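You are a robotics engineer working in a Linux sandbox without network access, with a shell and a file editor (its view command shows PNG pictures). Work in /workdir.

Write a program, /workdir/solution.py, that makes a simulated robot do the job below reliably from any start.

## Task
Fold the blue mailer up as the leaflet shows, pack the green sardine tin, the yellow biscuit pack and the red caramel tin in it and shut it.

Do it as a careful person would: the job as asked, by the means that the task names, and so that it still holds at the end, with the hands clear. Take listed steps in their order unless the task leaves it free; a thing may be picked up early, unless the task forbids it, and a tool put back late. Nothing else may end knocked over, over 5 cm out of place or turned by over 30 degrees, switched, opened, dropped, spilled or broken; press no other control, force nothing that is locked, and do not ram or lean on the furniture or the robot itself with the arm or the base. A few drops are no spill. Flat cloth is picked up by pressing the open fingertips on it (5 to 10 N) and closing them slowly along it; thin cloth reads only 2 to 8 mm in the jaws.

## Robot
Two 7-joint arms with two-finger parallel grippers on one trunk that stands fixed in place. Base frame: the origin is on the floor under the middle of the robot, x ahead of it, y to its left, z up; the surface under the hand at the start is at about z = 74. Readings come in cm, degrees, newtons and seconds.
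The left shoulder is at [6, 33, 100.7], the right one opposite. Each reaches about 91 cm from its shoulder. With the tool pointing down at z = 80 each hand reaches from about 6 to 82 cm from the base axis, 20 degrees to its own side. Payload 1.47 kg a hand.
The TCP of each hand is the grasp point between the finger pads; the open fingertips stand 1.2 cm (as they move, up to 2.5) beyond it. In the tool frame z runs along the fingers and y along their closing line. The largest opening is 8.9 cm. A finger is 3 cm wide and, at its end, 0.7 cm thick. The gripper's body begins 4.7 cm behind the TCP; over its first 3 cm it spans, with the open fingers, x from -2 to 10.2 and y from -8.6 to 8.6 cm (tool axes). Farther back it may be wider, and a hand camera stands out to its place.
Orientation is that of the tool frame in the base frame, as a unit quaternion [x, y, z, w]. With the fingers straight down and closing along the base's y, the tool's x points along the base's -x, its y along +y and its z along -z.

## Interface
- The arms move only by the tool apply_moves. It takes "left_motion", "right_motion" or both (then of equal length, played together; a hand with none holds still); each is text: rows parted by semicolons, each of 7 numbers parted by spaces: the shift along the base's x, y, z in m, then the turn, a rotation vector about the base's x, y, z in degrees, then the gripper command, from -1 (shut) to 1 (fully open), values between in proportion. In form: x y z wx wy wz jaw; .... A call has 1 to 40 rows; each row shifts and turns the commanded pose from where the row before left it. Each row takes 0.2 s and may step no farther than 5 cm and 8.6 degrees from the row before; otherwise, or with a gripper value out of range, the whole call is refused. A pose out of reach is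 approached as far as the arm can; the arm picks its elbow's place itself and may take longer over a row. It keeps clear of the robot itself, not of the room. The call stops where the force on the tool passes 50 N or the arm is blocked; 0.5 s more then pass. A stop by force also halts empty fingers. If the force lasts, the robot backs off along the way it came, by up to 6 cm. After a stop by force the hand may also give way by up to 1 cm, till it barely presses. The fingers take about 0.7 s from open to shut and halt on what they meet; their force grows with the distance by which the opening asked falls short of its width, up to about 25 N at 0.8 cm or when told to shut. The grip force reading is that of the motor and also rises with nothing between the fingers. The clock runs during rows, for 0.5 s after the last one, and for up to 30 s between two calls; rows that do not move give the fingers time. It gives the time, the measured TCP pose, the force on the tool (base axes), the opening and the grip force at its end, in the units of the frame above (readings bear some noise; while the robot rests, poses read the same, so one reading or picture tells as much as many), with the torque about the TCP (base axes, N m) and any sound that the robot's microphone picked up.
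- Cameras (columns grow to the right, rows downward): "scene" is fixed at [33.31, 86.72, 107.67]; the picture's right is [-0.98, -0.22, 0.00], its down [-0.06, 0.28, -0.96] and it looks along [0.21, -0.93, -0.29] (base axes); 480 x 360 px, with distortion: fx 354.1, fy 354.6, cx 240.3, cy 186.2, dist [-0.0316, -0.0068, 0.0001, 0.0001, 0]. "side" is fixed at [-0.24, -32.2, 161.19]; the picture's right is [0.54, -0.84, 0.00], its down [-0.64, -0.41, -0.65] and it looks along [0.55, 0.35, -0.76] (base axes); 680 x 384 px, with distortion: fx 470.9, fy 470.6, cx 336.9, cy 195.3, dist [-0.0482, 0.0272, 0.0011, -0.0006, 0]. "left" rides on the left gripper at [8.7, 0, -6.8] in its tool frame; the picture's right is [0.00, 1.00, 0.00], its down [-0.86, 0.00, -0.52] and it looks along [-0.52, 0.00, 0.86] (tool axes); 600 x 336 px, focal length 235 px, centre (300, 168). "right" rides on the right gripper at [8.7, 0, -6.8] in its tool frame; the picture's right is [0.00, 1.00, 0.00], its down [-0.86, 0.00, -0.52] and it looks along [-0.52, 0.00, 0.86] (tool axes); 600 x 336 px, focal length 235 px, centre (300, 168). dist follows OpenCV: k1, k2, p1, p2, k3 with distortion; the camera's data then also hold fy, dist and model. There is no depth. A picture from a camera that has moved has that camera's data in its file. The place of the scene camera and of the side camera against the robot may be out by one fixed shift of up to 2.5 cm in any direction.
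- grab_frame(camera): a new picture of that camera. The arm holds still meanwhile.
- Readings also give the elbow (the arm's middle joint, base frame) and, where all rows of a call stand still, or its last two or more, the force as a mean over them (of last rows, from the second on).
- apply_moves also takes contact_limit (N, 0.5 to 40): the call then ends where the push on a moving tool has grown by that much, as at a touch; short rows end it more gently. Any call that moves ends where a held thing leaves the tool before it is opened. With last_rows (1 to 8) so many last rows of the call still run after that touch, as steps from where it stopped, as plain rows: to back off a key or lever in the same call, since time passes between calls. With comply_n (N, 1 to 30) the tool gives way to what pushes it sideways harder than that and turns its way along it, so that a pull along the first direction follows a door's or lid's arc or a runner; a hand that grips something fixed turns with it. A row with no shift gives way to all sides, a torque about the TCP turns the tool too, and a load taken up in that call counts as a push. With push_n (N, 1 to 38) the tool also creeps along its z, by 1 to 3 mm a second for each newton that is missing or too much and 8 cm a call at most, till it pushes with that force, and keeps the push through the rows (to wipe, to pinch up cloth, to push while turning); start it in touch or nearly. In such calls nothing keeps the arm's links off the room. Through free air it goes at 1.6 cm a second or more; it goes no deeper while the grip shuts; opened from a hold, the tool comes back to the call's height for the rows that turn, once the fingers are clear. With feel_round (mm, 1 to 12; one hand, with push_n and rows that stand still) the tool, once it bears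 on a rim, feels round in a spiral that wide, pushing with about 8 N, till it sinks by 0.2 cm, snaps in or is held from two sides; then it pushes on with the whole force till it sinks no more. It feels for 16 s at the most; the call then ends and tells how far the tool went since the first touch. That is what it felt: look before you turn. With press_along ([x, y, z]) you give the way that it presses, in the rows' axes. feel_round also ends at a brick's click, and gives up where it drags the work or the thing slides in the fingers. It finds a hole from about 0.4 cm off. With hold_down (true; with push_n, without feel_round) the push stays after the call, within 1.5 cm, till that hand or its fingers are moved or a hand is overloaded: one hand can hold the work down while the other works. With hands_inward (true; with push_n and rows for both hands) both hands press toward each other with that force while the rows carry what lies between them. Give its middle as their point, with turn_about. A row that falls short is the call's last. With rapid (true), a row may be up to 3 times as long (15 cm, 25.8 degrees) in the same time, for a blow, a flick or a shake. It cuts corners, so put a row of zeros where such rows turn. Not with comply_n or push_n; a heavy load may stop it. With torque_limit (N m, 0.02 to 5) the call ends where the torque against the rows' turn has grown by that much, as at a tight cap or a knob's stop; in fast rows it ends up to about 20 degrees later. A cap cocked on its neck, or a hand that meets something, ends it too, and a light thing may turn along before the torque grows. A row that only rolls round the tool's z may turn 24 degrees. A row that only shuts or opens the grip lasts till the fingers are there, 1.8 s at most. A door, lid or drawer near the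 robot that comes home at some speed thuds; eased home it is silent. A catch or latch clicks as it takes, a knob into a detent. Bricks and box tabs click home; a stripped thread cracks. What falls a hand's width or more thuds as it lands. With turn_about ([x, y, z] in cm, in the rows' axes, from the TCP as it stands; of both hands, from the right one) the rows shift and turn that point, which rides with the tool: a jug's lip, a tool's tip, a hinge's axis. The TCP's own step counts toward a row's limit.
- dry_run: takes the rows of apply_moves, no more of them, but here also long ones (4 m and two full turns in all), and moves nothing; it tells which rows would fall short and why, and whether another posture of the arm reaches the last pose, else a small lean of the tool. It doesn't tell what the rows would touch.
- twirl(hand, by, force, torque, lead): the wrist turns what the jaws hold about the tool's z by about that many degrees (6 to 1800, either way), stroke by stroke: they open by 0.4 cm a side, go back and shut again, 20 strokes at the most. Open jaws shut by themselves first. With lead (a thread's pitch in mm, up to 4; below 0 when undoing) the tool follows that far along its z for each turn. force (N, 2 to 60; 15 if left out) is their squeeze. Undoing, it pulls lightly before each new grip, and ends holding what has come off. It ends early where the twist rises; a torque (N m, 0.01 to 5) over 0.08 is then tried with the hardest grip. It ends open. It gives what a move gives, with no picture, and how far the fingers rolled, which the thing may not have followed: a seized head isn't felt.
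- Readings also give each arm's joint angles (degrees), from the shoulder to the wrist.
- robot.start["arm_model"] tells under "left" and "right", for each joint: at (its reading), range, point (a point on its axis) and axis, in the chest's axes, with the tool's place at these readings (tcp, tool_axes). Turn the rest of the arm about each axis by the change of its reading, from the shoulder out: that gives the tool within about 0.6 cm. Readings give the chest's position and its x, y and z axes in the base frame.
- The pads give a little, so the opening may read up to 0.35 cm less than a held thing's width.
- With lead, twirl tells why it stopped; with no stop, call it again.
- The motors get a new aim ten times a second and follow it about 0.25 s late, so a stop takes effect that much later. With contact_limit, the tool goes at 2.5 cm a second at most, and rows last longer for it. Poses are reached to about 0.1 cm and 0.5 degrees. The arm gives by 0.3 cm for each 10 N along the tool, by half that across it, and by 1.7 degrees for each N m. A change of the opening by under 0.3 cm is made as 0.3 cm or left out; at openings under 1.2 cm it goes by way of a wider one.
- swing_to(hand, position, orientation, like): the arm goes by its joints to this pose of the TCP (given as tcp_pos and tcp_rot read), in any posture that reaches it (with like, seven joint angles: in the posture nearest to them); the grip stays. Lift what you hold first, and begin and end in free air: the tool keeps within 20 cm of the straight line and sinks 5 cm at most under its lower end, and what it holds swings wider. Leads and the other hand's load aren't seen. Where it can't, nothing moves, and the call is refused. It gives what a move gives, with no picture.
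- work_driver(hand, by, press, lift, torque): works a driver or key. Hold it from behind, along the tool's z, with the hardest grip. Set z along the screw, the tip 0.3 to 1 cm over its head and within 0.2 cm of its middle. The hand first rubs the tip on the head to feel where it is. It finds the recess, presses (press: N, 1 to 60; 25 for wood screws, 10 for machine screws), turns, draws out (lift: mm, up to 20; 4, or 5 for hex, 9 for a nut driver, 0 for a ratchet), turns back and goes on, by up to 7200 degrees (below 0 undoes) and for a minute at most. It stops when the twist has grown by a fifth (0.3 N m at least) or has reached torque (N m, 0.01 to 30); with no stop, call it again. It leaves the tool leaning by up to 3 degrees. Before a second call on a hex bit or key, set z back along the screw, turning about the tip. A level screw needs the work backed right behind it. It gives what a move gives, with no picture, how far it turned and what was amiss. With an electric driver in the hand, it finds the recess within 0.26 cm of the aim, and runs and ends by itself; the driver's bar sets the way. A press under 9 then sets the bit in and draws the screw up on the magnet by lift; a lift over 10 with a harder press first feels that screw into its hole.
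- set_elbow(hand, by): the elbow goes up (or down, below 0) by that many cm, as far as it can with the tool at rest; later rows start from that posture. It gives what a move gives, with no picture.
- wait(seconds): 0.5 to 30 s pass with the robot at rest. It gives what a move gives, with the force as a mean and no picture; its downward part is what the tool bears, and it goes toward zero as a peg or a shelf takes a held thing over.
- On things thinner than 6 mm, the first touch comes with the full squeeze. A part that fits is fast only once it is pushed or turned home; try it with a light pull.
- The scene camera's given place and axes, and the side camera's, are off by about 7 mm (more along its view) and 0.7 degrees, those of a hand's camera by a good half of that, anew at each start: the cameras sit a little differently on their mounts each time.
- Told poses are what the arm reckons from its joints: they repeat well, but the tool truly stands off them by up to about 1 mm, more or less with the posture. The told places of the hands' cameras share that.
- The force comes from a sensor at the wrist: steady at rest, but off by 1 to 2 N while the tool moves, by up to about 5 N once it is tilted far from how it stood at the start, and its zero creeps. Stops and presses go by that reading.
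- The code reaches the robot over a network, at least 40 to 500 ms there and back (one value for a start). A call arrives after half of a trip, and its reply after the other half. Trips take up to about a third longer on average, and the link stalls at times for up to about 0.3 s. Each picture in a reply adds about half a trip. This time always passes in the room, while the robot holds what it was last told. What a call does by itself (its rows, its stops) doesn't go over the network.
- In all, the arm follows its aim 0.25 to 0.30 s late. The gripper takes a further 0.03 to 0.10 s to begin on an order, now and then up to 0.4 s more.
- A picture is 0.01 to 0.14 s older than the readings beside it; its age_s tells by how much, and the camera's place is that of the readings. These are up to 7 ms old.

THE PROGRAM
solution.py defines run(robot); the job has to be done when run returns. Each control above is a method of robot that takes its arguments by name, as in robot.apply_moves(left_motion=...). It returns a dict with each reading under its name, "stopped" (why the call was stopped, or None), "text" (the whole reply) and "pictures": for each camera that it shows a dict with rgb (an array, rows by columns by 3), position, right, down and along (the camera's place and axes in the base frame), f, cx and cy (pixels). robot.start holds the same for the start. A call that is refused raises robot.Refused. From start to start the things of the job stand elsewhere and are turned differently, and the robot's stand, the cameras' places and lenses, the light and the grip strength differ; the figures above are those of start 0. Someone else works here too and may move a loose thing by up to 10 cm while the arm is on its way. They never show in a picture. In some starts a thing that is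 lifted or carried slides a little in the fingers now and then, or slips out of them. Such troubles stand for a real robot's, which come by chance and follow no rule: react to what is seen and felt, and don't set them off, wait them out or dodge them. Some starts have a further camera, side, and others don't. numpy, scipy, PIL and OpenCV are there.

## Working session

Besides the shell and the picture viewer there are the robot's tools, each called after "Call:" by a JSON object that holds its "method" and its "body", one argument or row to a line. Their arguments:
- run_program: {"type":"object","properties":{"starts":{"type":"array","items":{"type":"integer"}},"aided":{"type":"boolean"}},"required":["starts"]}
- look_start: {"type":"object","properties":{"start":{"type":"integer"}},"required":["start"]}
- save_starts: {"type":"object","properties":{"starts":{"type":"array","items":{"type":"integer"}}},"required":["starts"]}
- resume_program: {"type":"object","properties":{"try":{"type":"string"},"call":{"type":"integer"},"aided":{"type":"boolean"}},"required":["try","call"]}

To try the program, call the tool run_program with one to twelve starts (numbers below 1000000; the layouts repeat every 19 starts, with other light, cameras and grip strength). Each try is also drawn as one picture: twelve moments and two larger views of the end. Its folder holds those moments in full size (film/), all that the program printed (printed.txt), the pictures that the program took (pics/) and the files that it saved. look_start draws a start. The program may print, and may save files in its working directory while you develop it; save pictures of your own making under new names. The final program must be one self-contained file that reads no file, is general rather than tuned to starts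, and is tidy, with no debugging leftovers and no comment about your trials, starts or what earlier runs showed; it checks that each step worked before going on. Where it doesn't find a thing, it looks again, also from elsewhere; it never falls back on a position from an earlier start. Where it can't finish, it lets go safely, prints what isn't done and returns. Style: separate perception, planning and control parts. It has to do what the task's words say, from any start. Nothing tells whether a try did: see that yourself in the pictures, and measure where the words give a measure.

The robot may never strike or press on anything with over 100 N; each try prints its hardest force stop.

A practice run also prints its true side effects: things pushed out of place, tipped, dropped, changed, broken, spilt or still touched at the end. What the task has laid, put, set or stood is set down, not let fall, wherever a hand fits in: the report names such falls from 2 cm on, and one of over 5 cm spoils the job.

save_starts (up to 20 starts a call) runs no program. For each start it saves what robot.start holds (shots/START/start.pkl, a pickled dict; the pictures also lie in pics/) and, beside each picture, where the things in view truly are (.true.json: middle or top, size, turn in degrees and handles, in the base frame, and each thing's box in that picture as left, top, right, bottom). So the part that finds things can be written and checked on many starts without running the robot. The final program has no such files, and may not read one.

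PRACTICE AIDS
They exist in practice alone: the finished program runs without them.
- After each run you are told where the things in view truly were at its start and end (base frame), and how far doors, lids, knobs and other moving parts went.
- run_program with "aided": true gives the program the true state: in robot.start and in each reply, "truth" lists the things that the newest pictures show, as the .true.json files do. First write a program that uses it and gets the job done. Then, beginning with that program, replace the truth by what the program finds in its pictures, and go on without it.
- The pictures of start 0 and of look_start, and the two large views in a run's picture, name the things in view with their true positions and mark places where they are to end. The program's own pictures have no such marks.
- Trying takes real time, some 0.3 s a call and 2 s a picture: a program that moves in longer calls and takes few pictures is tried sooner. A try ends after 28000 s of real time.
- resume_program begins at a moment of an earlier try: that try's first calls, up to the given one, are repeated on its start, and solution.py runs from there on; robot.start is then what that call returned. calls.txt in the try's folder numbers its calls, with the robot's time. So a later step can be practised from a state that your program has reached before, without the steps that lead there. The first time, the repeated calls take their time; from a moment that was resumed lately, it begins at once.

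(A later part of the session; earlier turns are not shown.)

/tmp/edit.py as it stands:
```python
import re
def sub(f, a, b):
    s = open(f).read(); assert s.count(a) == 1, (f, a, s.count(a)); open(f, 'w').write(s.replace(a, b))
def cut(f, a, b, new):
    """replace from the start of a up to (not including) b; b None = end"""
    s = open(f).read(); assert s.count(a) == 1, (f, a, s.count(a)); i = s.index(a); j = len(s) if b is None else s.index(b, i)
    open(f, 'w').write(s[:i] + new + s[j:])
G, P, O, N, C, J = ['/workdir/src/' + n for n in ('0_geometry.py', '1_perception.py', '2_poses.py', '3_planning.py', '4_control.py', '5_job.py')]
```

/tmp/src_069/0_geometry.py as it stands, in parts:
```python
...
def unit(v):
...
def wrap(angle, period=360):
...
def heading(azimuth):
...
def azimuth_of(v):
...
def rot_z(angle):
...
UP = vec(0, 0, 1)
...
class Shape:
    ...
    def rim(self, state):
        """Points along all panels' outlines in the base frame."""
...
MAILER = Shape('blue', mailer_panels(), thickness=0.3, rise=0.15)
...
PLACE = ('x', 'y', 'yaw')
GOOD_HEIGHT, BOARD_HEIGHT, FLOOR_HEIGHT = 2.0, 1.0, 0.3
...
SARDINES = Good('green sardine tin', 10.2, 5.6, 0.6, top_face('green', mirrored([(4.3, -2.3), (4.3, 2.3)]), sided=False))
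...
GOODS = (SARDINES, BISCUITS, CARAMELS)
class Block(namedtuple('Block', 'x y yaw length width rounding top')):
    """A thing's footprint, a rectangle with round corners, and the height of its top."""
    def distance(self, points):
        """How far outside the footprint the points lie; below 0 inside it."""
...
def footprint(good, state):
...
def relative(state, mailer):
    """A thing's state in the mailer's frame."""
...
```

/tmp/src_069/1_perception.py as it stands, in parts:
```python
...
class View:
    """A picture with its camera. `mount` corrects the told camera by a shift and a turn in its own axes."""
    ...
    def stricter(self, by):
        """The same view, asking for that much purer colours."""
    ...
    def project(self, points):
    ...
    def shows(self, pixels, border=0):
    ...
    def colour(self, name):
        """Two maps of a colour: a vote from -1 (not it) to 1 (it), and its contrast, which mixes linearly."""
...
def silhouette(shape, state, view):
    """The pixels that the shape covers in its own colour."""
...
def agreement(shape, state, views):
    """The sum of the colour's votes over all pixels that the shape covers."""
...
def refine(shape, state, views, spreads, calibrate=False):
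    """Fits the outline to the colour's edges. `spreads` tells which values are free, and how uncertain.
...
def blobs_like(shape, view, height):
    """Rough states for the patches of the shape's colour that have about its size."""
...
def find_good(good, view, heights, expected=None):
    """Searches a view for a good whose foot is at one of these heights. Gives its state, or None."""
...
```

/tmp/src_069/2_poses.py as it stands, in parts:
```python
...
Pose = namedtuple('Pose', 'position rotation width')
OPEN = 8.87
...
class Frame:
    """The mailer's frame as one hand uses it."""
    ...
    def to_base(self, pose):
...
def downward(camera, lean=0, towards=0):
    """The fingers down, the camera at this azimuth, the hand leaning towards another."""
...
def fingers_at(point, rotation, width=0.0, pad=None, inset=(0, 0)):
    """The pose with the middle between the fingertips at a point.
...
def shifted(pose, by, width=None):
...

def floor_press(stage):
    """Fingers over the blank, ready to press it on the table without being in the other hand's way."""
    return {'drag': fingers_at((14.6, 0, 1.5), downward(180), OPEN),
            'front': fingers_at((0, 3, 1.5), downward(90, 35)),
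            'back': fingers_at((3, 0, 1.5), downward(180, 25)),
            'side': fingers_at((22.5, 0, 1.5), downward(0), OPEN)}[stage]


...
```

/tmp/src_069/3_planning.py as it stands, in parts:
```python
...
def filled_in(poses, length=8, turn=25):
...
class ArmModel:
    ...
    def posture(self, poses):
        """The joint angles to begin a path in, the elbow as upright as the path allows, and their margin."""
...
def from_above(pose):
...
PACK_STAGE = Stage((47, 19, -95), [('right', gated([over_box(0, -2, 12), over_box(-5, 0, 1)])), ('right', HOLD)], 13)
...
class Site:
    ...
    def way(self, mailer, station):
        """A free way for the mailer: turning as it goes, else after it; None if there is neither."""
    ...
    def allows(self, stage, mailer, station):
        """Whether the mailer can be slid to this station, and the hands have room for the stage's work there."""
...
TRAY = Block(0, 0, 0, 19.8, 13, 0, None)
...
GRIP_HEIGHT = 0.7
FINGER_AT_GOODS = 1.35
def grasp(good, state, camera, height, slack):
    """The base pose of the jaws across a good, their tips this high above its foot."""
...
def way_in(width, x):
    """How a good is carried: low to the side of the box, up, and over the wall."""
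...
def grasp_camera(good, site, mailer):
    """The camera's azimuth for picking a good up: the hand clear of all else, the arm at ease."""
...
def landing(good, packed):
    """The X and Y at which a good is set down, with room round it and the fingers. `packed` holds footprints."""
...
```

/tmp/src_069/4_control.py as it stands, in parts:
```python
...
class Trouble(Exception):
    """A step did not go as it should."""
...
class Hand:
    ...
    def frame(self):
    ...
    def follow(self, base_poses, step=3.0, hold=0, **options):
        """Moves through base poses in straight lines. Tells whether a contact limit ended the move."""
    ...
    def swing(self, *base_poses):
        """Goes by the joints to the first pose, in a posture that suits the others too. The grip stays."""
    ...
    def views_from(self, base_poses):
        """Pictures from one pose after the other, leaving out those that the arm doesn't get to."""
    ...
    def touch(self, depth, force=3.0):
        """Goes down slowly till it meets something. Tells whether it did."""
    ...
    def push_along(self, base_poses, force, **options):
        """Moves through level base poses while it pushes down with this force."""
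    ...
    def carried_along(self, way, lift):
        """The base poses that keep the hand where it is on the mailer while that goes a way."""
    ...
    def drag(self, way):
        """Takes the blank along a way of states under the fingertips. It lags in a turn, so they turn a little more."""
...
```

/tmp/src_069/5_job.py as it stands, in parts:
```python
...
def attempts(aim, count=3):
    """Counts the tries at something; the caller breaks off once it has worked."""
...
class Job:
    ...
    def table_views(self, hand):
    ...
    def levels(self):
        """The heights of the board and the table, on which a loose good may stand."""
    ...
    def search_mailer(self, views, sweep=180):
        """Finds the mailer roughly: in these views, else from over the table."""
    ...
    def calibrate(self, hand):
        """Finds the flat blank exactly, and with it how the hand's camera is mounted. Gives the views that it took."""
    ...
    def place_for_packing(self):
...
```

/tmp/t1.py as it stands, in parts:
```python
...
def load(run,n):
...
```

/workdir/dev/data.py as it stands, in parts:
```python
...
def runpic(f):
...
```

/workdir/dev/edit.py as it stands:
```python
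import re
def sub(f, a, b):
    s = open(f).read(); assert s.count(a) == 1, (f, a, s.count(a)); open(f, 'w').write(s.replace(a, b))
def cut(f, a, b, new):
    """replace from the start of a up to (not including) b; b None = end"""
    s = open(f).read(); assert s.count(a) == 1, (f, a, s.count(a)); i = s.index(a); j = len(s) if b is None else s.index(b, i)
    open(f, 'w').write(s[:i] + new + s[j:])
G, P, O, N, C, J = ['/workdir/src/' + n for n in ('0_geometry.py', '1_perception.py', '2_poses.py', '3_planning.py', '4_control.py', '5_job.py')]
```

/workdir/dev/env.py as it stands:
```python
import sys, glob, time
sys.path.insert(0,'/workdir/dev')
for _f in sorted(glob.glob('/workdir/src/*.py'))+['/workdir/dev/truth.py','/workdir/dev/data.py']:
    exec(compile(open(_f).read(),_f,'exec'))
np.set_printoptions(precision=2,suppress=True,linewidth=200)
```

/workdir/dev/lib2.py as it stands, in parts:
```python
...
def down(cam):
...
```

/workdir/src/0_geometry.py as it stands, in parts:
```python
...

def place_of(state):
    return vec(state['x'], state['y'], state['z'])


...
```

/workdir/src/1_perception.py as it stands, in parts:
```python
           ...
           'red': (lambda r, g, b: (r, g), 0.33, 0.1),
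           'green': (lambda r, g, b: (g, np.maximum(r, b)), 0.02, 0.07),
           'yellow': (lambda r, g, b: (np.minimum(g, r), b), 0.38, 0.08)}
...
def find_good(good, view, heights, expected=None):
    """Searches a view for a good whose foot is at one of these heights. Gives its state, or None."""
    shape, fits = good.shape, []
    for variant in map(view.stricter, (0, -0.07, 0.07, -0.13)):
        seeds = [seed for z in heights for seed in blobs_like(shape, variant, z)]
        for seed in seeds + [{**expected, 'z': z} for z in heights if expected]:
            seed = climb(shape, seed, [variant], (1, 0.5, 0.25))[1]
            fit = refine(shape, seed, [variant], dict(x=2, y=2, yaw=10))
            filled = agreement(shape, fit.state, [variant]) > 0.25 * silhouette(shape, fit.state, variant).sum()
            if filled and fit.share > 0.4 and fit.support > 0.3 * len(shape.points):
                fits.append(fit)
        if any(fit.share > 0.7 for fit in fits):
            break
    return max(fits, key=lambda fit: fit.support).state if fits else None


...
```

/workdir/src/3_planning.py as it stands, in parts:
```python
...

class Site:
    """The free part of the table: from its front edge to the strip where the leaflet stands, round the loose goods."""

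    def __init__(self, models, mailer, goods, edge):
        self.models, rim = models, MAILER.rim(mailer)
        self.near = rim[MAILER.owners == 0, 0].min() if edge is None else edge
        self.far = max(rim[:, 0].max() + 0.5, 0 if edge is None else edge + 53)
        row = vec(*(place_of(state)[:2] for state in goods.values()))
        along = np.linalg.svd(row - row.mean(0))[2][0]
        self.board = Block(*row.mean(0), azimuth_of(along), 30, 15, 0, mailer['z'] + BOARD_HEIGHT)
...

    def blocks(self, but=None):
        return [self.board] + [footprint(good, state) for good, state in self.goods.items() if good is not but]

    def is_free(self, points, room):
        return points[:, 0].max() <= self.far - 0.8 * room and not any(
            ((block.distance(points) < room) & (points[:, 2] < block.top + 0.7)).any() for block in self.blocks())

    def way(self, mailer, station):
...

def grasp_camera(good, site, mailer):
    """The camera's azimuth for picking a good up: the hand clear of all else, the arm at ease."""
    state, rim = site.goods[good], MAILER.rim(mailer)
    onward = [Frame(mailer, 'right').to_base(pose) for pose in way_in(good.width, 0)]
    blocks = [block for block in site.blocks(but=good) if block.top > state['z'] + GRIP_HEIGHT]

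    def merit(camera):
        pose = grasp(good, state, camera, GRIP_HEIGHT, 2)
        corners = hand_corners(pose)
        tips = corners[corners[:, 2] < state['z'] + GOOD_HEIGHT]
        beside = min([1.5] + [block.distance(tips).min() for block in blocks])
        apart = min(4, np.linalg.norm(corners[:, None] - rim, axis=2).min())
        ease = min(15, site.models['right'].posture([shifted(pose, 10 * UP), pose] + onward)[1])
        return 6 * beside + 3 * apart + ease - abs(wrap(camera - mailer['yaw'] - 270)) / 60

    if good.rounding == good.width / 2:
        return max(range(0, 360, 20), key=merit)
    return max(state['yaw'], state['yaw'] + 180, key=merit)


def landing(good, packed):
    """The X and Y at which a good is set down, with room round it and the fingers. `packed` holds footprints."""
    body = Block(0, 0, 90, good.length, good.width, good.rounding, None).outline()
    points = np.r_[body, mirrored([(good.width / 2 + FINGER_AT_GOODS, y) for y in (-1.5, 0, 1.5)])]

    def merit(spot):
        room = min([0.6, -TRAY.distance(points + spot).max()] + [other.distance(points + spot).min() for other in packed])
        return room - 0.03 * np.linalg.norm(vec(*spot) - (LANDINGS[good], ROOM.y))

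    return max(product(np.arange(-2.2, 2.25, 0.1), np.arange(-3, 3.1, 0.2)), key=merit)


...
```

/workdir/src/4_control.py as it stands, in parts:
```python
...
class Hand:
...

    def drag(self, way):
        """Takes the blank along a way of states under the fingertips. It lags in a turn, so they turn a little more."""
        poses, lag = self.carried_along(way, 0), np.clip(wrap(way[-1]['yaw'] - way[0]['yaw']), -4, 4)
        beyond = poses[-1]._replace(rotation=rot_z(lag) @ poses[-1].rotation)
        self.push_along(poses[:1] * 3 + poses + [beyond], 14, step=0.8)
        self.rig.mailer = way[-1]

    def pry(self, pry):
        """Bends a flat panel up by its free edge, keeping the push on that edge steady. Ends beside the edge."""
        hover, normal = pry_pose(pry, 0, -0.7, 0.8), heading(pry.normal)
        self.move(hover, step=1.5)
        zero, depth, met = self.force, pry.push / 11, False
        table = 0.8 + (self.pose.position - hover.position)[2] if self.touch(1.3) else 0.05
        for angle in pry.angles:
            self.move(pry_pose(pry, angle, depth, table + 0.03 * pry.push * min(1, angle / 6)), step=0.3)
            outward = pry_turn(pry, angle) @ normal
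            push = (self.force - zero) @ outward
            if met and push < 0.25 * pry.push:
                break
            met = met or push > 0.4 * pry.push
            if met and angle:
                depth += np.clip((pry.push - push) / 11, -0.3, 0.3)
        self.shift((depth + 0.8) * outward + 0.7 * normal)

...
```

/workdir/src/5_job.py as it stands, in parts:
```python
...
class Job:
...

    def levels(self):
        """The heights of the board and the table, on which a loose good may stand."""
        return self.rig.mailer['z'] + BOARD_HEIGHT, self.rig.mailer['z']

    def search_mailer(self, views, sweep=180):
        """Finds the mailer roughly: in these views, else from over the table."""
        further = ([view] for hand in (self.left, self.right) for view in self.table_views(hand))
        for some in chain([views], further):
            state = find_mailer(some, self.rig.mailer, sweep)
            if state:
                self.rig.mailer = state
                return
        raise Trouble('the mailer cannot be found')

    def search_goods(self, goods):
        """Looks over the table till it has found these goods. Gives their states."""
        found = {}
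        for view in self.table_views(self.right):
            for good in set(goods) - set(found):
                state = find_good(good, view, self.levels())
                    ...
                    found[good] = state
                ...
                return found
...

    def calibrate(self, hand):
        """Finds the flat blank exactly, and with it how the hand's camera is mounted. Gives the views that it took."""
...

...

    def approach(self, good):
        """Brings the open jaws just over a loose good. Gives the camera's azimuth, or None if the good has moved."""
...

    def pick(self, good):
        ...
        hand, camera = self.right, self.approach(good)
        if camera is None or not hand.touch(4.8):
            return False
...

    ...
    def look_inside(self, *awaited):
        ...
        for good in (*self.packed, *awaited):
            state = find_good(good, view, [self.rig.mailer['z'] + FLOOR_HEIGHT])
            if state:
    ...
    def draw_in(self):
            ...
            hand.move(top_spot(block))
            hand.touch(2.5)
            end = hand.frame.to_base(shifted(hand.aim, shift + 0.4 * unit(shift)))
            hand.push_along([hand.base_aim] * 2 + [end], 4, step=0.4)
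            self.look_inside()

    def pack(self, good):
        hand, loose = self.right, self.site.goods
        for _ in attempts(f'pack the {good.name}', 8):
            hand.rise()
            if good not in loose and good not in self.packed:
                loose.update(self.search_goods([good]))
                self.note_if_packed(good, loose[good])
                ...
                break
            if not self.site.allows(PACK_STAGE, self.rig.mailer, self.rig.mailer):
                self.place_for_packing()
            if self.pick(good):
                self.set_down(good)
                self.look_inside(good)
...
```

```bash
cd /workdir && rm dev/extra.py && cat > /tmp/e5.py <<'E'
exec(open('/workdir/dev/edit.py').read())
sub(P, "'green': (lambda r, g, b: (g, np.maximum(r, b)), 0.02, 0.07),", "'green': (lambda r, g, b: (g, np.maximum(b, 1.5 * r - 0.5 * b)), 0.02, 0.07),")
cut(C, "    def drag(self, way):", "    def pry(self, pry):", '''    def drag(self, way):
        """Takes the blank along a way of states under the fingertips."""
        poses = in_loops(self.carried_along(way, 0), wrap(way[-1]['yaw'] - way[0]['yaw']))
        self.push_along(poses[:1] * 3 + poses, 20, step=1.5)
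        self.rig.mailer = way[-1]

''')
sub(N, '''class Site:
''', '''def in_loops(poses, turn):
    """Adds small loops to the path of fingers that drag the blank, since it follows a turn only while it slides.

    It lags a little even then, so the fingers turn somewhat farther.
    """
    poses = filled_in(poses, 0.6, 0.9)
    loops = np.ceil(len(poses) / 12)
    return [Pose(position + 1.5 * (heading(135) - heading(135 + 360 * loops * part)), rot_z(0.15 * turn * part) @ R, width)
            for (position, R, width), part in zip(poses, np.linspace(0, 1, len(poses)))]


class Site:
''')
sub(N, '''    def blocks(self, but=None):
        return [self.board] + [footprint(good, state) for good, state in self.goods.items() if good is not but]
''', '''    def footprints(self, but=None):
        return [footprint(good, state) for good, state in self.goods.items() if good is not but]
''')
sub(N, '''        return points[:, 0].max() <= self.far - 0.8 * room and not any(
            ((block.distance(points) < room) & (points[:, 2] < block.top + 0.7)).any() for block in self.blocks())
''', '''        blocks = self.footprints() + [self.board]
        return points[:, 0].max() <= self.far - 0.8 * room and not any(
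            ((block.distance(points) < room) & (points[:, 2] < block.top + 0.7)).any() for block in blocks)
''')
cut(N, "def grasp_camera(good, site, mailer):", "def landing(good, packed):", '''class Pickup:
    """Plans how a loose good is taken up from among the other goods and the mailer."""

    def __init__(self, good, site, mailer):
        self.good, self.site, self.mailer, self.rim = good, site, mailer, MAILER.rim(mailer)
        self.neighbours = site.footprints(but=good)
        self.onward = [Frame(mailer, 'right').to_base(pose) for pose in way_in(good.width, 0)]

    def body_room(self, poses):
        """How far the gripper's body and its camera stay from the mailer on a path with the fingers down."""
        bodies = (Block(*(position + 4.6 * R[:, 0])[:2], azimuth_of(R[:, 0]), 13.6, width + 8.4, 0, None)
                  for position, R, width in filled_in(poses, 4, 15))
        return min(body.distance(self.rim).min() for body in bodies)

    def room(self, state, camera):
        """How far the hand stays from all else when it takes the good up with the camera at this azimuth."""
        pose = grasp(self.good, state, camera, GRIP_HEIGHT, 2)
        jaws = Block(state['x'], state['y'], camera, 3, pose.width + 2 * FINGER_AT_GOODS, 0, None)
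        beside = [jaws.distance(block.outline()).min() for block in self.neighbours]
        return min(beside + [self.body_room([pose, self.onward[0]]) - 1])

    def cameras(self, state):
        return range(0, 360, 20) if is_round(self.good) else (state['yaw'], state['yaw'] + 180)

    def ease(self, poses):
        return min(15, self.site.models['right'].posture(poses)[1])

    def camera(self):
        """The camera's azimuth that leaves the hand most room and the arm most at ease; None if the good is hemmed in."""
        state = self.site.goods[self.good]
        rooms = {camera: self.room(state, camera) for camera in self.cameras(state)}

        def merit(camera):
            ease = self.ease(from_above(grasp(self.good, state, camera, GRIP_HEIGHT, 2)) + self.onward)
            return 4 * min(2.5, rooms[camera]) + ease - abs(wrap(camera - self.mailer['yaw'] - 270)) / 60

        return max((camera for camera, room in rooms.items() if room > 0.2), key=merit, default=None)

    def free_spot(self):
        """The nearest state on its level to which the good can be drawn and then taken up from, or None."""
        state, site = self.site.goods[self.good], self.site
        on_board = state['z'] > self.mailer['z'] + BOARD_HEIGHT / 2
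        walls = Block(*(self.mailer[key] for key in PLACE), 22, 13.6, 0, None)
        blocks, outline = self.neighbours + [walls] + [site.board] * (not on_board), footprint(self.good, state).outline()
        least = [min(0.3, block.distance(outline).min() - 0.2) for block in blocks]
        azimuths = range(0, 360, 15)
        for reach in range(1, 18):
            azimuths = [azimuth for azimuth in azimuths if all(
                block.distance(outline + reach * heading(azimuth)[:2]).min() > gap for block, gap in zip(blocks, least))]
            for azimuth in azimuths:
                x, y, _ = spot = place_of(state) + reach * heading(azimuth)
                borne = site.board.distance(spot) < -1.5 if on_board else site.near + 4 < x < site.far - 4
                moved = {**state, 'x': x, 'y': y}
                if borne and any(self.room(moved, camera) > 1 for camera in self.cameras(moved)):
                    return moved
        return None

    def drawing(self, spot):
        """Base poses of shut fingers over the good and over that spot; None if they don't get there."""
        ends = [place_of(state) + (GOOD_HEIGHT + 1.5) * UP for state in (self.site.goods[self.good], spot)]
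        paths = [[fingers_at(end, downward(camera)) for end in ends] for camera in range(0, 360, 30)]
        return max((path for path in paths if self.body_room(path) > 0), default=None,
                   key=lambda path: 4 * min(2.5, self.body_room(path)) + self.ease(from_above(path[0]) + path[1:]))


''')
sub(G, '''def place_of(state):
''', '''def is_round(good):
    return good.rounding == good.width / 2


def place_of(state):
''')
cut(J, "    def approach(self, good):", "        if camera is None or not hand.touch(4.8):", '''    def make_room(self, pickup):
        """Draws a hemmed-in good by its top to where the hand can take it, or else takes the box away from it."""
        hand, spot = self.right, pickup.free_spot()
        path = spot and pickup.drawing(spot)
        if not path:
            self.place_for_packing()
            return
        hand.swing(*from_above(path[0]), path[1])
        hand.follow(from_above(path[0]), step=2)
        hand.draw(path[1].position - path[0].position)
        self.site.goods[pickup.good] = spot

    def approach(self, good, camera):
        """Brings the open jaws just over a loose good. Gives the camera's azimuth, or None if the good has moved."""
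        hand, goods = self.right, self.site.goods
        hover = grasp(good, goods[good], camera, 11, 3)
        hand.swing(hover, grasp(good, goods[good], camera, 0, 3), *map(hand.frame.to_base, way_in(0, 0)))
        hand.follow([hover])
        for low in (False, True, True, True):
            expected, view = goods.pop(good), self.rig.view('right')
            goods.update(self.goods_in(view, list(goods)))
            state = find_good(good, view, self.levels(), expected)
            if state is None:
                break
            goods[good], moved = state, np.linalg.norm((place_of(state) - place_of(expected))[:2])
            turned = 0 if is_round(good) else wrap(state['yaw'] - camera, 180)
            camera += turned
            if moved > 3 or abs(turned) > 20 or Pickup(good, self.site, self.rig.mailer).room(state, camera) < 0:
                break
            hand.follow([grasp(good, state, camera, 3.3, 2)])
            if low and moved < 0.6 and abs(turned) < 4:
                return camera
        return None

    def pick(self, good, camera):
        """Takes a loose good up and brings it beside the box. Tells whether the jaws hold it."""
        hand, camera = self.right, self.approach(good, camera)
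''')
sub(C, '''    def pry(self, pry):
''', '''    def draw(self, base_shift):
        """Goes down on what lies under the fingers and draws it along by its top."""
        self.touch(3.2)
        self.push_along([self.base_aim] * 2 + [shifted(self.base_aim, base_shift + 0.4 * unit(base_shift))], 5, step=0.5)

    def pry(self, pry):
''')
sub(J, '''            hand.touch(2.5)
            end = hand.frame.to_base(shifted(hand.aim, shift + 0.4 * unit(shift)))
            hand.push_along([hand.base_aim] * 2 + [end], 4, step=0.4)
''', '''            hand.draw(hand.frame.axes @ shift)
''')
sub(J, '''            if not self.site.allows(PACK_STAGE, self.rig.mailer, self.rig.mailer):
                self.place_for_packing()
            if self.pick(good):
''', '''            pickup = Pickup(good, self.site, self.rig.mailer)
            camera = pickup.camera()
            if camera is None:
                self.make_room(pickup)
            elif self.pick(good, camera):
''')
sub(J, "attempts(f'pack the {good.name}', 8)", "attempts(f'pack the {good.name}', 12)")
cut(J, "    def search_goods(self, goods):", "    def calibrate(self, hand):", '''    def goods_in(self, view, goods):
        """The states of those of these goods that a view shows whole."""
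        states = {good: find_good(good, view, self.levels()) for good in goods}
        return {good: state for good, state in states.items()
                if state and view.shows(view.project(good.shape.rim(state))).all()}

    def search_goods(self, goods, first=()):
        """Looks from these base poses and then over the table till it has found the goods. Gives their states."""
        found = {}
        for view in chain(self.right.views_from(first), self.table_views(self.right)):
            found.update(self.goods_in(view, set(goods) - set(found)))
            if len(found) == len(goods):
                return found
        raise Trouble(' and '.join(f'the {good.name}' for good in goods if good not in found) + ' cannot be found')

''')
sub(J, '''        """The heights of the board and the table, on which a loose good may stand."""
        return self.rig.mailer['z'] + BOARD_HEIGHT, self.rig.mailer['z']
''', '''        """The heights at which a loose good may stand: on the board, and once the work is under way on the table too."""
        return [self.rig.mailer['z'] + height for height in ((BOARD_HEIGHT, 0) if self.site else (BOARD_HEIGHT,))]
''')
sub(J, "loose.update(self.search_goods([good]))", "loose.update(self.search_goods([good], [hand.frame.to_base(pose) for pose in side_lookouts()]))")
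sub(O, '''def floor_press(stage):
''', '''def side_lookouts():
    """Over the table beside the box, where a good lands that slips out on its way in."""
    return [fingers_at(point, downward(camera), OPEN) for point, camera in (((24, -10, 24), 270), ((26, -4, 26), 0))]


def floor_press(stage):
''')
E
python3 /tmp/e5.py && cat > dev/goods.py <<'E'
exec(open('/workdir/dev/env.py').read())
import os, re
bad = n = 0
for run in sorted(sum((glob.glob('/workdir/runs/' + a) for a in sys.argv[1:]), [])):
    for f in sorted(glob.glob(run + '/p[0-9]*_right.pkl')):
        d = pickle.load(open(f, 'rb')); by = d['by'].split(':')[0]
        if by not in ('approach', 'search_goods', 'look_inside'): continue
        v = View(runpic(f)[0], d['mount']); m = d['mailer']
        for g in GOODS:
            t = d['truth'].get(g.name); st = find_good(g, v, [74.3] if by == 'look_inside' else [75, 74])
            ts = dict(x=t['centre'][0], y=t['centre'][1], z=t['centre'][2] - 1, yaw=t['yaw'])
            whole = lambda s: v.shows(v.project(g.shape.rim(s))).all()
            inbox = TRAY.distance(place_of(relative(ts, m))) < 0 and m['front'] > 50
            if st and whole(st):
                n += 1; e = place_of(st) - place_of(ts)
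                if np.linalg.norm(e[:2]) > 0.6 and inbox == (by == 'look_inside') or np.linalg.norm(e[:2]) > 2.5: bad += 1; print(f[14:-4], by, g.name[:3], 'err', e)
            elif whole(ts) and g.name in d['fresh'] and inbox == (by == 'look_inside') and not st: bad += 1; print(f[14:-4], by, g.name[:3], 'MISS')
print(n, bad)
E
(python3 dev/goods.py '068_*' > /tmp/g1.txt &  python3 dev/goods.py '069_start2*' '069_start19' '069_start3*' > /tmp/g2.txt; wait); cat /tmp/g1.txt /tmp/g2.txt | cut -c1-100
```

```text
068_start12/p019_right search_goods gre err [ 0.67 -0.08 -1.  ]
068_start12/p260_right approach yel err [-0.1   1.21 -1.  ]
068_start12/p292_right approach yel err [-0.6   0.07  0.  ]
068_start13/p019_right search_goods gre err [ 1.02  0.02 -1.  ]
068_start13/p261_right approach red err [0.48 0.49 0.  ]
068_start14/p019_right search_goods red err [-0.78 -0.15  0.  ]
068_start15/p023_right search_goods gre err [-0.98 -0.02 -1.  ]
068_start16/p019_right search_goods gre err [ 1.09 -0.64 -1.  ]
068_start16/p019_right search_goods yel err [-0.8  -0.38  0.  ]
068_start17/p260_right approach yel err [ 0.42 -1.54 -1.  ]
068_start18/p019_right search_goods gre err [ 0.52  0.63 -1.  ]
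068_start4/p280_right approach red err [-0.62 -0.03  0.  ]
068_start4/p282_right approach yel err [ 1.89 -0.21 -1.  ]
068_start9/p019_right search_goods red err [-0.79  0.13  0.  ]
351 14
069_start19/p019_right search_goods gre err [ 0.86 -0.8  -1.  ]
069_start20/p019_right search_goods gre err [ 1.19  0.4  -1.  ]
069_start21/p019_right search_goods red err [-0.68 -0.19  0.  ]
069_start21/p274_right approach red err [-0.72  0.08  0.  ]
069_start22/p019_right search_goods gre err [ 1.28 -0.41 -1.  ]
069_start23/p019_right search_goods gre err [ 0.16 -0.69 -1.  ]
069_start24/p019_right search_goods gre err [ 0.72 -0.46 -1.  ]
069_start24/p303_right approach red MISS
069_start24/p325_right search_goods gre err [ 0.09 -0.62  0.  ]
069_start24/p325_right search_goods yel err [-0.43 -0.5  -1.  ]
069_start24/p347_right search_goods gre err [ 0.23 -0.62  0.  ]
069_start24/p347_right search_goods yel err [-0.46 -0.47 -1.  ]
069_start24/p362_right search_goods yel err [-0.47 -0.46 -1.  ]
069_start24/p386_right search_goods gre MISS
069_start24/p413_right search_goods gre err [ 0.76 -1.47  1.  ]
069_start24/p413_right search_goods yel err [-0.47 -0.44 -1.  ]
069_start24/p437_right search_goods gre err [ 0.2  -0.61  0.  ]
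069_start24/p437_right search_goods yel err [-0.45 -0.45 -1.  ]
069_start24/p450_right search_goods gre err [ 0.2  -0.64  0.  ]
069_start24/p450_right search_goods yel err [-0.44 -0.51 -1.  ]
069_start24/p472_right search_goods gre err [ 0.77 -1.54  1.  ]
069_start24/p485_right search_goods gre err [ 0.77 -1.52  1.  ]
069_start24/p485_right search_goods yel err [-0.46 -0.48 -1.  ]
069_start25/p019_right search_goods gre err [ 0.71  0.87 -1.  ]
069_start25/p019_right search_goods red err [-0.61 -0.01  0.  ]
069_start26/p019_right search_goods gre err [ 0.73  0.03 -1.  ]
069_start26/p019_right search_goods red MISS
069_start26/p025_right search_goods gre err [ 0.75 -0.5  -1.  ]
069_start27/p019_right search_goods gre err [ 1.11  0.26 -1.  ]
069_start27/p019_right search_goods red err [-0.65  0.2   0.  ]
069_start27/p273_right approach red err [0.18 0.77 0.  ]
069_start27/p275_right approach yel err [ 0.04 -1.61 -1.  ]
069_start27/p298_right look_inside gre MISS
069_start27/p323_right look_inside gre MISS
069_start37/p019_right search_goods gre err [ 0.45  0.42 -1.  ]
069_start37/p280_right approach yel err [ 0.91 -0.9  -1.  ]
380 36
```

```bash
cd /workdir && grep -h "good#\(298\|323\)" runs/069_start27/log.txt; grep -c "MISS" runs/06[89]*/log.txt | tr '\n' ' '; python3 - <<'E'
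import cv2, numpy as np, glob
f = lambda r, n: cv2.imread(glob.glob(f'runs/069_{r}/p{n:03d}_*.png')[0])
ims = [f('start27', n) for n in (298, 323)] + [f('start26', 19), f('start24', 386)]
cv2.imwrite('/tmp/a.png', np.vstack([np.hstack(ims[i:i+2]) for i in (0, 2)]))
E
```

```text
   good#298 sar err(-.04,-.03,.00) -0
   good#323 sar err(-.00,-.06,.00) -1
   good#323 bis err(-.07,-.11,.00) -0
runs/068_start1/log.txt:0 runs/068_start10/log.txt:0 runs/068_start11/log.txt:0 runs/068_start12/log.txt:0 runs/068_start13/log.txt:0 runs/068_start14/log.txt:0 runs/068_start15/log.txt:2 runs/068_start16/log.txt:0 runs/068_start17/log.txt:0 runs/068_start18/log.txt:0 runs/068_start4/log.txt:0 runs/068_start9/log.txt:0 runs/069_start16/log.txt:0 runs/069_start19/log.txt:0 runs/069_start20/log.txt:0 runs/069_start21/log.txt:0 runs/069_start22/log.txt:0 runs/069_start23/log.txt:0 runs/069_start24/log.txt:19 runs/069_start25/log.txt:0 runs/069_start26/log.txt:3 runs/069_start27/log.txt:0 runs/069_start29/log.txt:0 runs/069_start37/log.txt:0 
```

View /tmp/a.png

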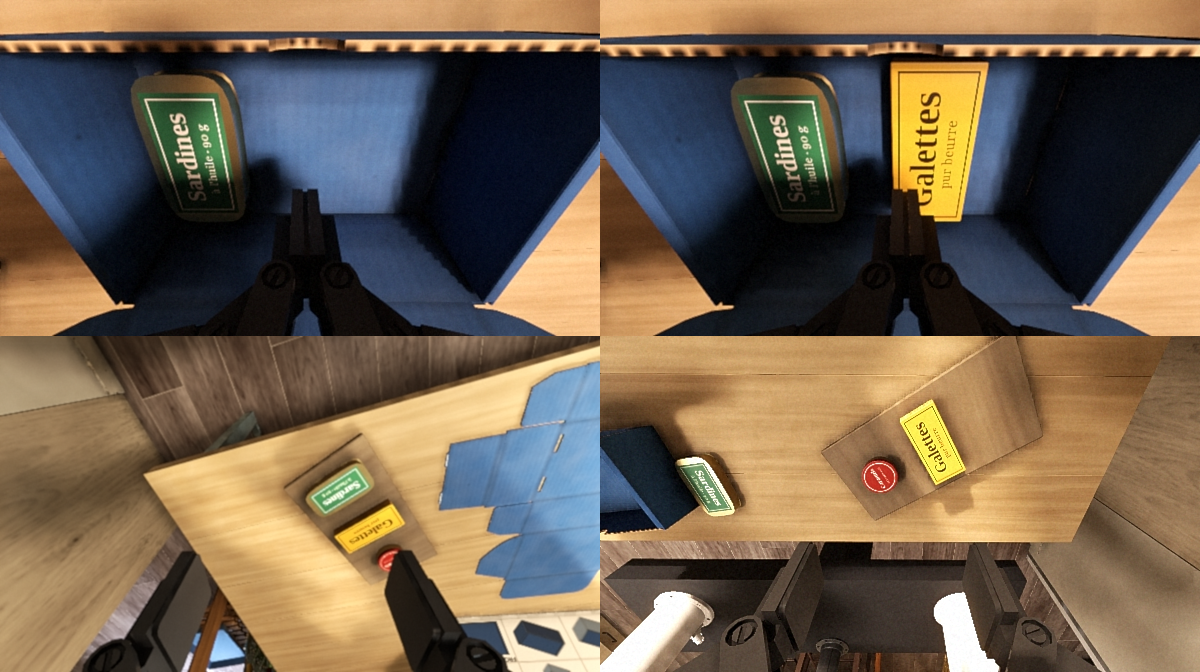

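```bash
cd /workdir && cat > /tmp/e6.py <<'E'
exec(open('/workdir/dev/edit.py').read())
sub(P, "(g, np.maximum(b, 1.5 * r - 0.5 * b))", "(g, np.maximum(r, b))")
sub(P, '''            filled = agreement(shape, fit.state, [variant]) > 0.25 * silhouette(shape, fit.state, variant).sum()
            if filled and fit.share > 0.4 and fit.support > 0.3 * len(shape.points):
''', '''            mask = silhouette(shape, fit.state, variant)
            own, yellow = (cv2.mean(variant.colour(name)[0], mask)[0] for name in (shape.colour, 'yellow'))
            filled = own > 0.25 and not (shape.colour == 'green' and yellow > 0)
            if filled and fit.share > 0.4 and fit.support > 0.3 * len(shape.points):
''')
sub(N, '''    def footprints(self, but=None):
''', '''    def levels(self, state):
        """The heights at which a loose good in this place may stand: that of the board, of the table or of either."""
        beyond = self.board.distance(place_of(state))
        return [self.board.top] * bool(beyond < 1.5) + [self.board.top - BOARD_HEIGHT] * bool(beyond > -1.5)

    def footprints(self, but=None):
''')
cut(J, "    def levels(self):", "    def search_mailer(", "")
sub(J, '''    def goods_in(self, view, goods):
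        """The states of those of these goods that a view shows whole."""
        states = {good: find_good(good, view, self.levels()) for good in goods}
''', '''    def find_loose(self, good, view, expected=None):
        """Finds a loose good in a view. Before the work begins it stands on the board."""
        table = self.rig.mailer['z']
        state = find_good(good, view, [table + BOARD_HEIGHT, table] if self.site else [table + BOARD_HEIGHT], expected)
        if state and self.site and state['z'] not in self.site.levels(state):
            state = find_good(good, view, self.site.levels(state), state)
        return state

    def goods_in(self, view, goods):
        """The states of those of these goods that a view shows whole."""
        states = {good: self.find_loose(good, view) for good in goods}
''')
sub(J, "state = find_good(good, view, self.levels(), expected)", "state = self.find_loose(good, view, expected)")
sub(J, "state = find_good(good, view, [self.rig.mailer['z'] + FLOOR_HEIGHT])", "floor = self.rig.mailer['z'] + FLOOR_HEIGHT\n            state = find_good(good, view, [floor]) or find_good(good, view, [floor + GOOD_HEIGHT])")
E
python3 /tmp/e6.py && (python3 dev/goods.py '068_*' > /tmp/g1.txt &  python3 dev/goods.py '069_start2*' '069_start19' '069_start3*' > /tmp/g2.txt; wait); cat /tmp/g1.txt /tmp/g2.txt | grep -v "1\.  \]" | cut -c1-100
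```

```text
068_start12/p292_right approach yel err [-0.6   0.07  0.  ]
068_start13/p261_right approach red err [0.48 0.49 0.  ]
068_start14/p019_right search_goods red err [-0.78 -0.15  0.  ]
068_start15/p019_right search_goods gre MISS
068_start16/p019_right search_goods yel err [-0.8  -0.38  0.  ]
068_start4/p280_right approach red err [-0.62 -0.03  0.  ]
068_start9/p019_right search_goods red err [-0.79  0.13  0.  ]
350 14
069_start21/p019_right search_goods red err [-0.68 -0.19  0.  ]
069_start21/p274_right approach red err [-0.72  0.08  0.  ]
069_start24/p303_right approach red MISS
069_start24/p347_right search_goods gre MISS
069_start24/p386_right search_goods gre MISS
069_start25/p019_right search_goods red err [-0.61 -0.01  0.  ]
069_start26/p019_right search_goods red MISS
069_start27/p019_right search_goods red err [-0.65  0.2   0.  ]
069_start27/p273_right approach red err [0.18 0.77 0.  ]
381 33
```

```bash
cd /workdir && grep -h "good#\(19\|21\|23\) " runs/068_start15/log.txt; cat > /tmp/t11.py <<'E'
exec(open('/workdir/dev/env.py').read())
ims=[]
for f in ('068_start15/p019_right', '069_start24/p347_right', '069_start24/p386_right'):
    f='/workdir/runs/'+f+'.pkl'; d = pickle.load(open(f,'rb')); v = View(runpic(f)[0], d['mount']); t = d['truth'][SARDINES.name]
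    ts = dict(x=t['centre'][0], y=t['centre'][1], z=t['centre'][2] - 1, yaw=t['yaw']); shape = SARDINES.shape
    c = v.project(place_of(ts)+2*UP).astype(int); crop = lambda im: cv2.resize(cv2.getRectSubPix(np.uint8(im), (100, 80), tuple(map(float, c))), None, fx=3, fy=3, interpolation=0)
    row = [crop(v.rgb[..., ::-1])]
    for s in (0, -0.07, 0.07, -0.13):
        w = v.stricter(s); fit = refine(shape, ts, [w], dict(x=2,y=2,yaw=10)); m = silhouette(shape, fit.state, w)
        print(f[14:], s, len(list(blobs_like(shape, w, ts['z']))), round(fit.share,2), fit.support, len(shape.points), [round(cv2.mean(w.colour(n)[0], m)[0],2) for n in ('green','yellow')])
        row.append(crop(np.dstack([127+127*w.colour('green')[0]]*3)))
    ims.append(np.hstack(row))
cv2.imwrite('/tmp/a.png', np.vstack(ims))
E
python3 /tmp/t11.py
```

```text
   good#19 bis err(.14,-.36,.00) -1
   good#19 sar MISS
   good#19 car err(.13,-.12,-1.00) 0
   good#21 sar MISS
   good#23 sar err(-.40,-.87,-1.00) -0
068_start15/p019_right.pkl 0 1 0.24 9 38 [0.75, -1.0]
068_start15/p019_right.pkl -0.07 1 0.0 0 38 [0.99, -1.0]
068_start15/p019_right.pkl 0.07 1 0.44 11 38 [0.09, -1.0]
068_start15/p019_right.pkl -0.13 0 0.0 0 38 [1.0, -1.0]
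069_start24/p347_right.pkl 0 1 0.29 11 38 [0.55, -1.0]
069_start24/p347_right.pkl -0.07 2 0.37 14 38 [0.91, -1.0]
069_start24/p347_right.pkl 0.07 1 0.42 16 38 [-0.06, -1.0]
069_start24/p347_right.pkl -0.13 2 0.42 16 38 [0.96, -0.96]
069_start24/p386_right.pkl 0 1 0.26 10 38 [0.56, -1.0]
069_start24/p386_right.pkl -0.07 2 0.42 16 38 [0.83, -0.98]
069_start24/p386_right.pkl 0.07 1 0.42 16 38 [-0.06, -1.0]
069_start24/p386_right.pkl -0.13 3 0.42 16 38 [0.95, -0.96]
```

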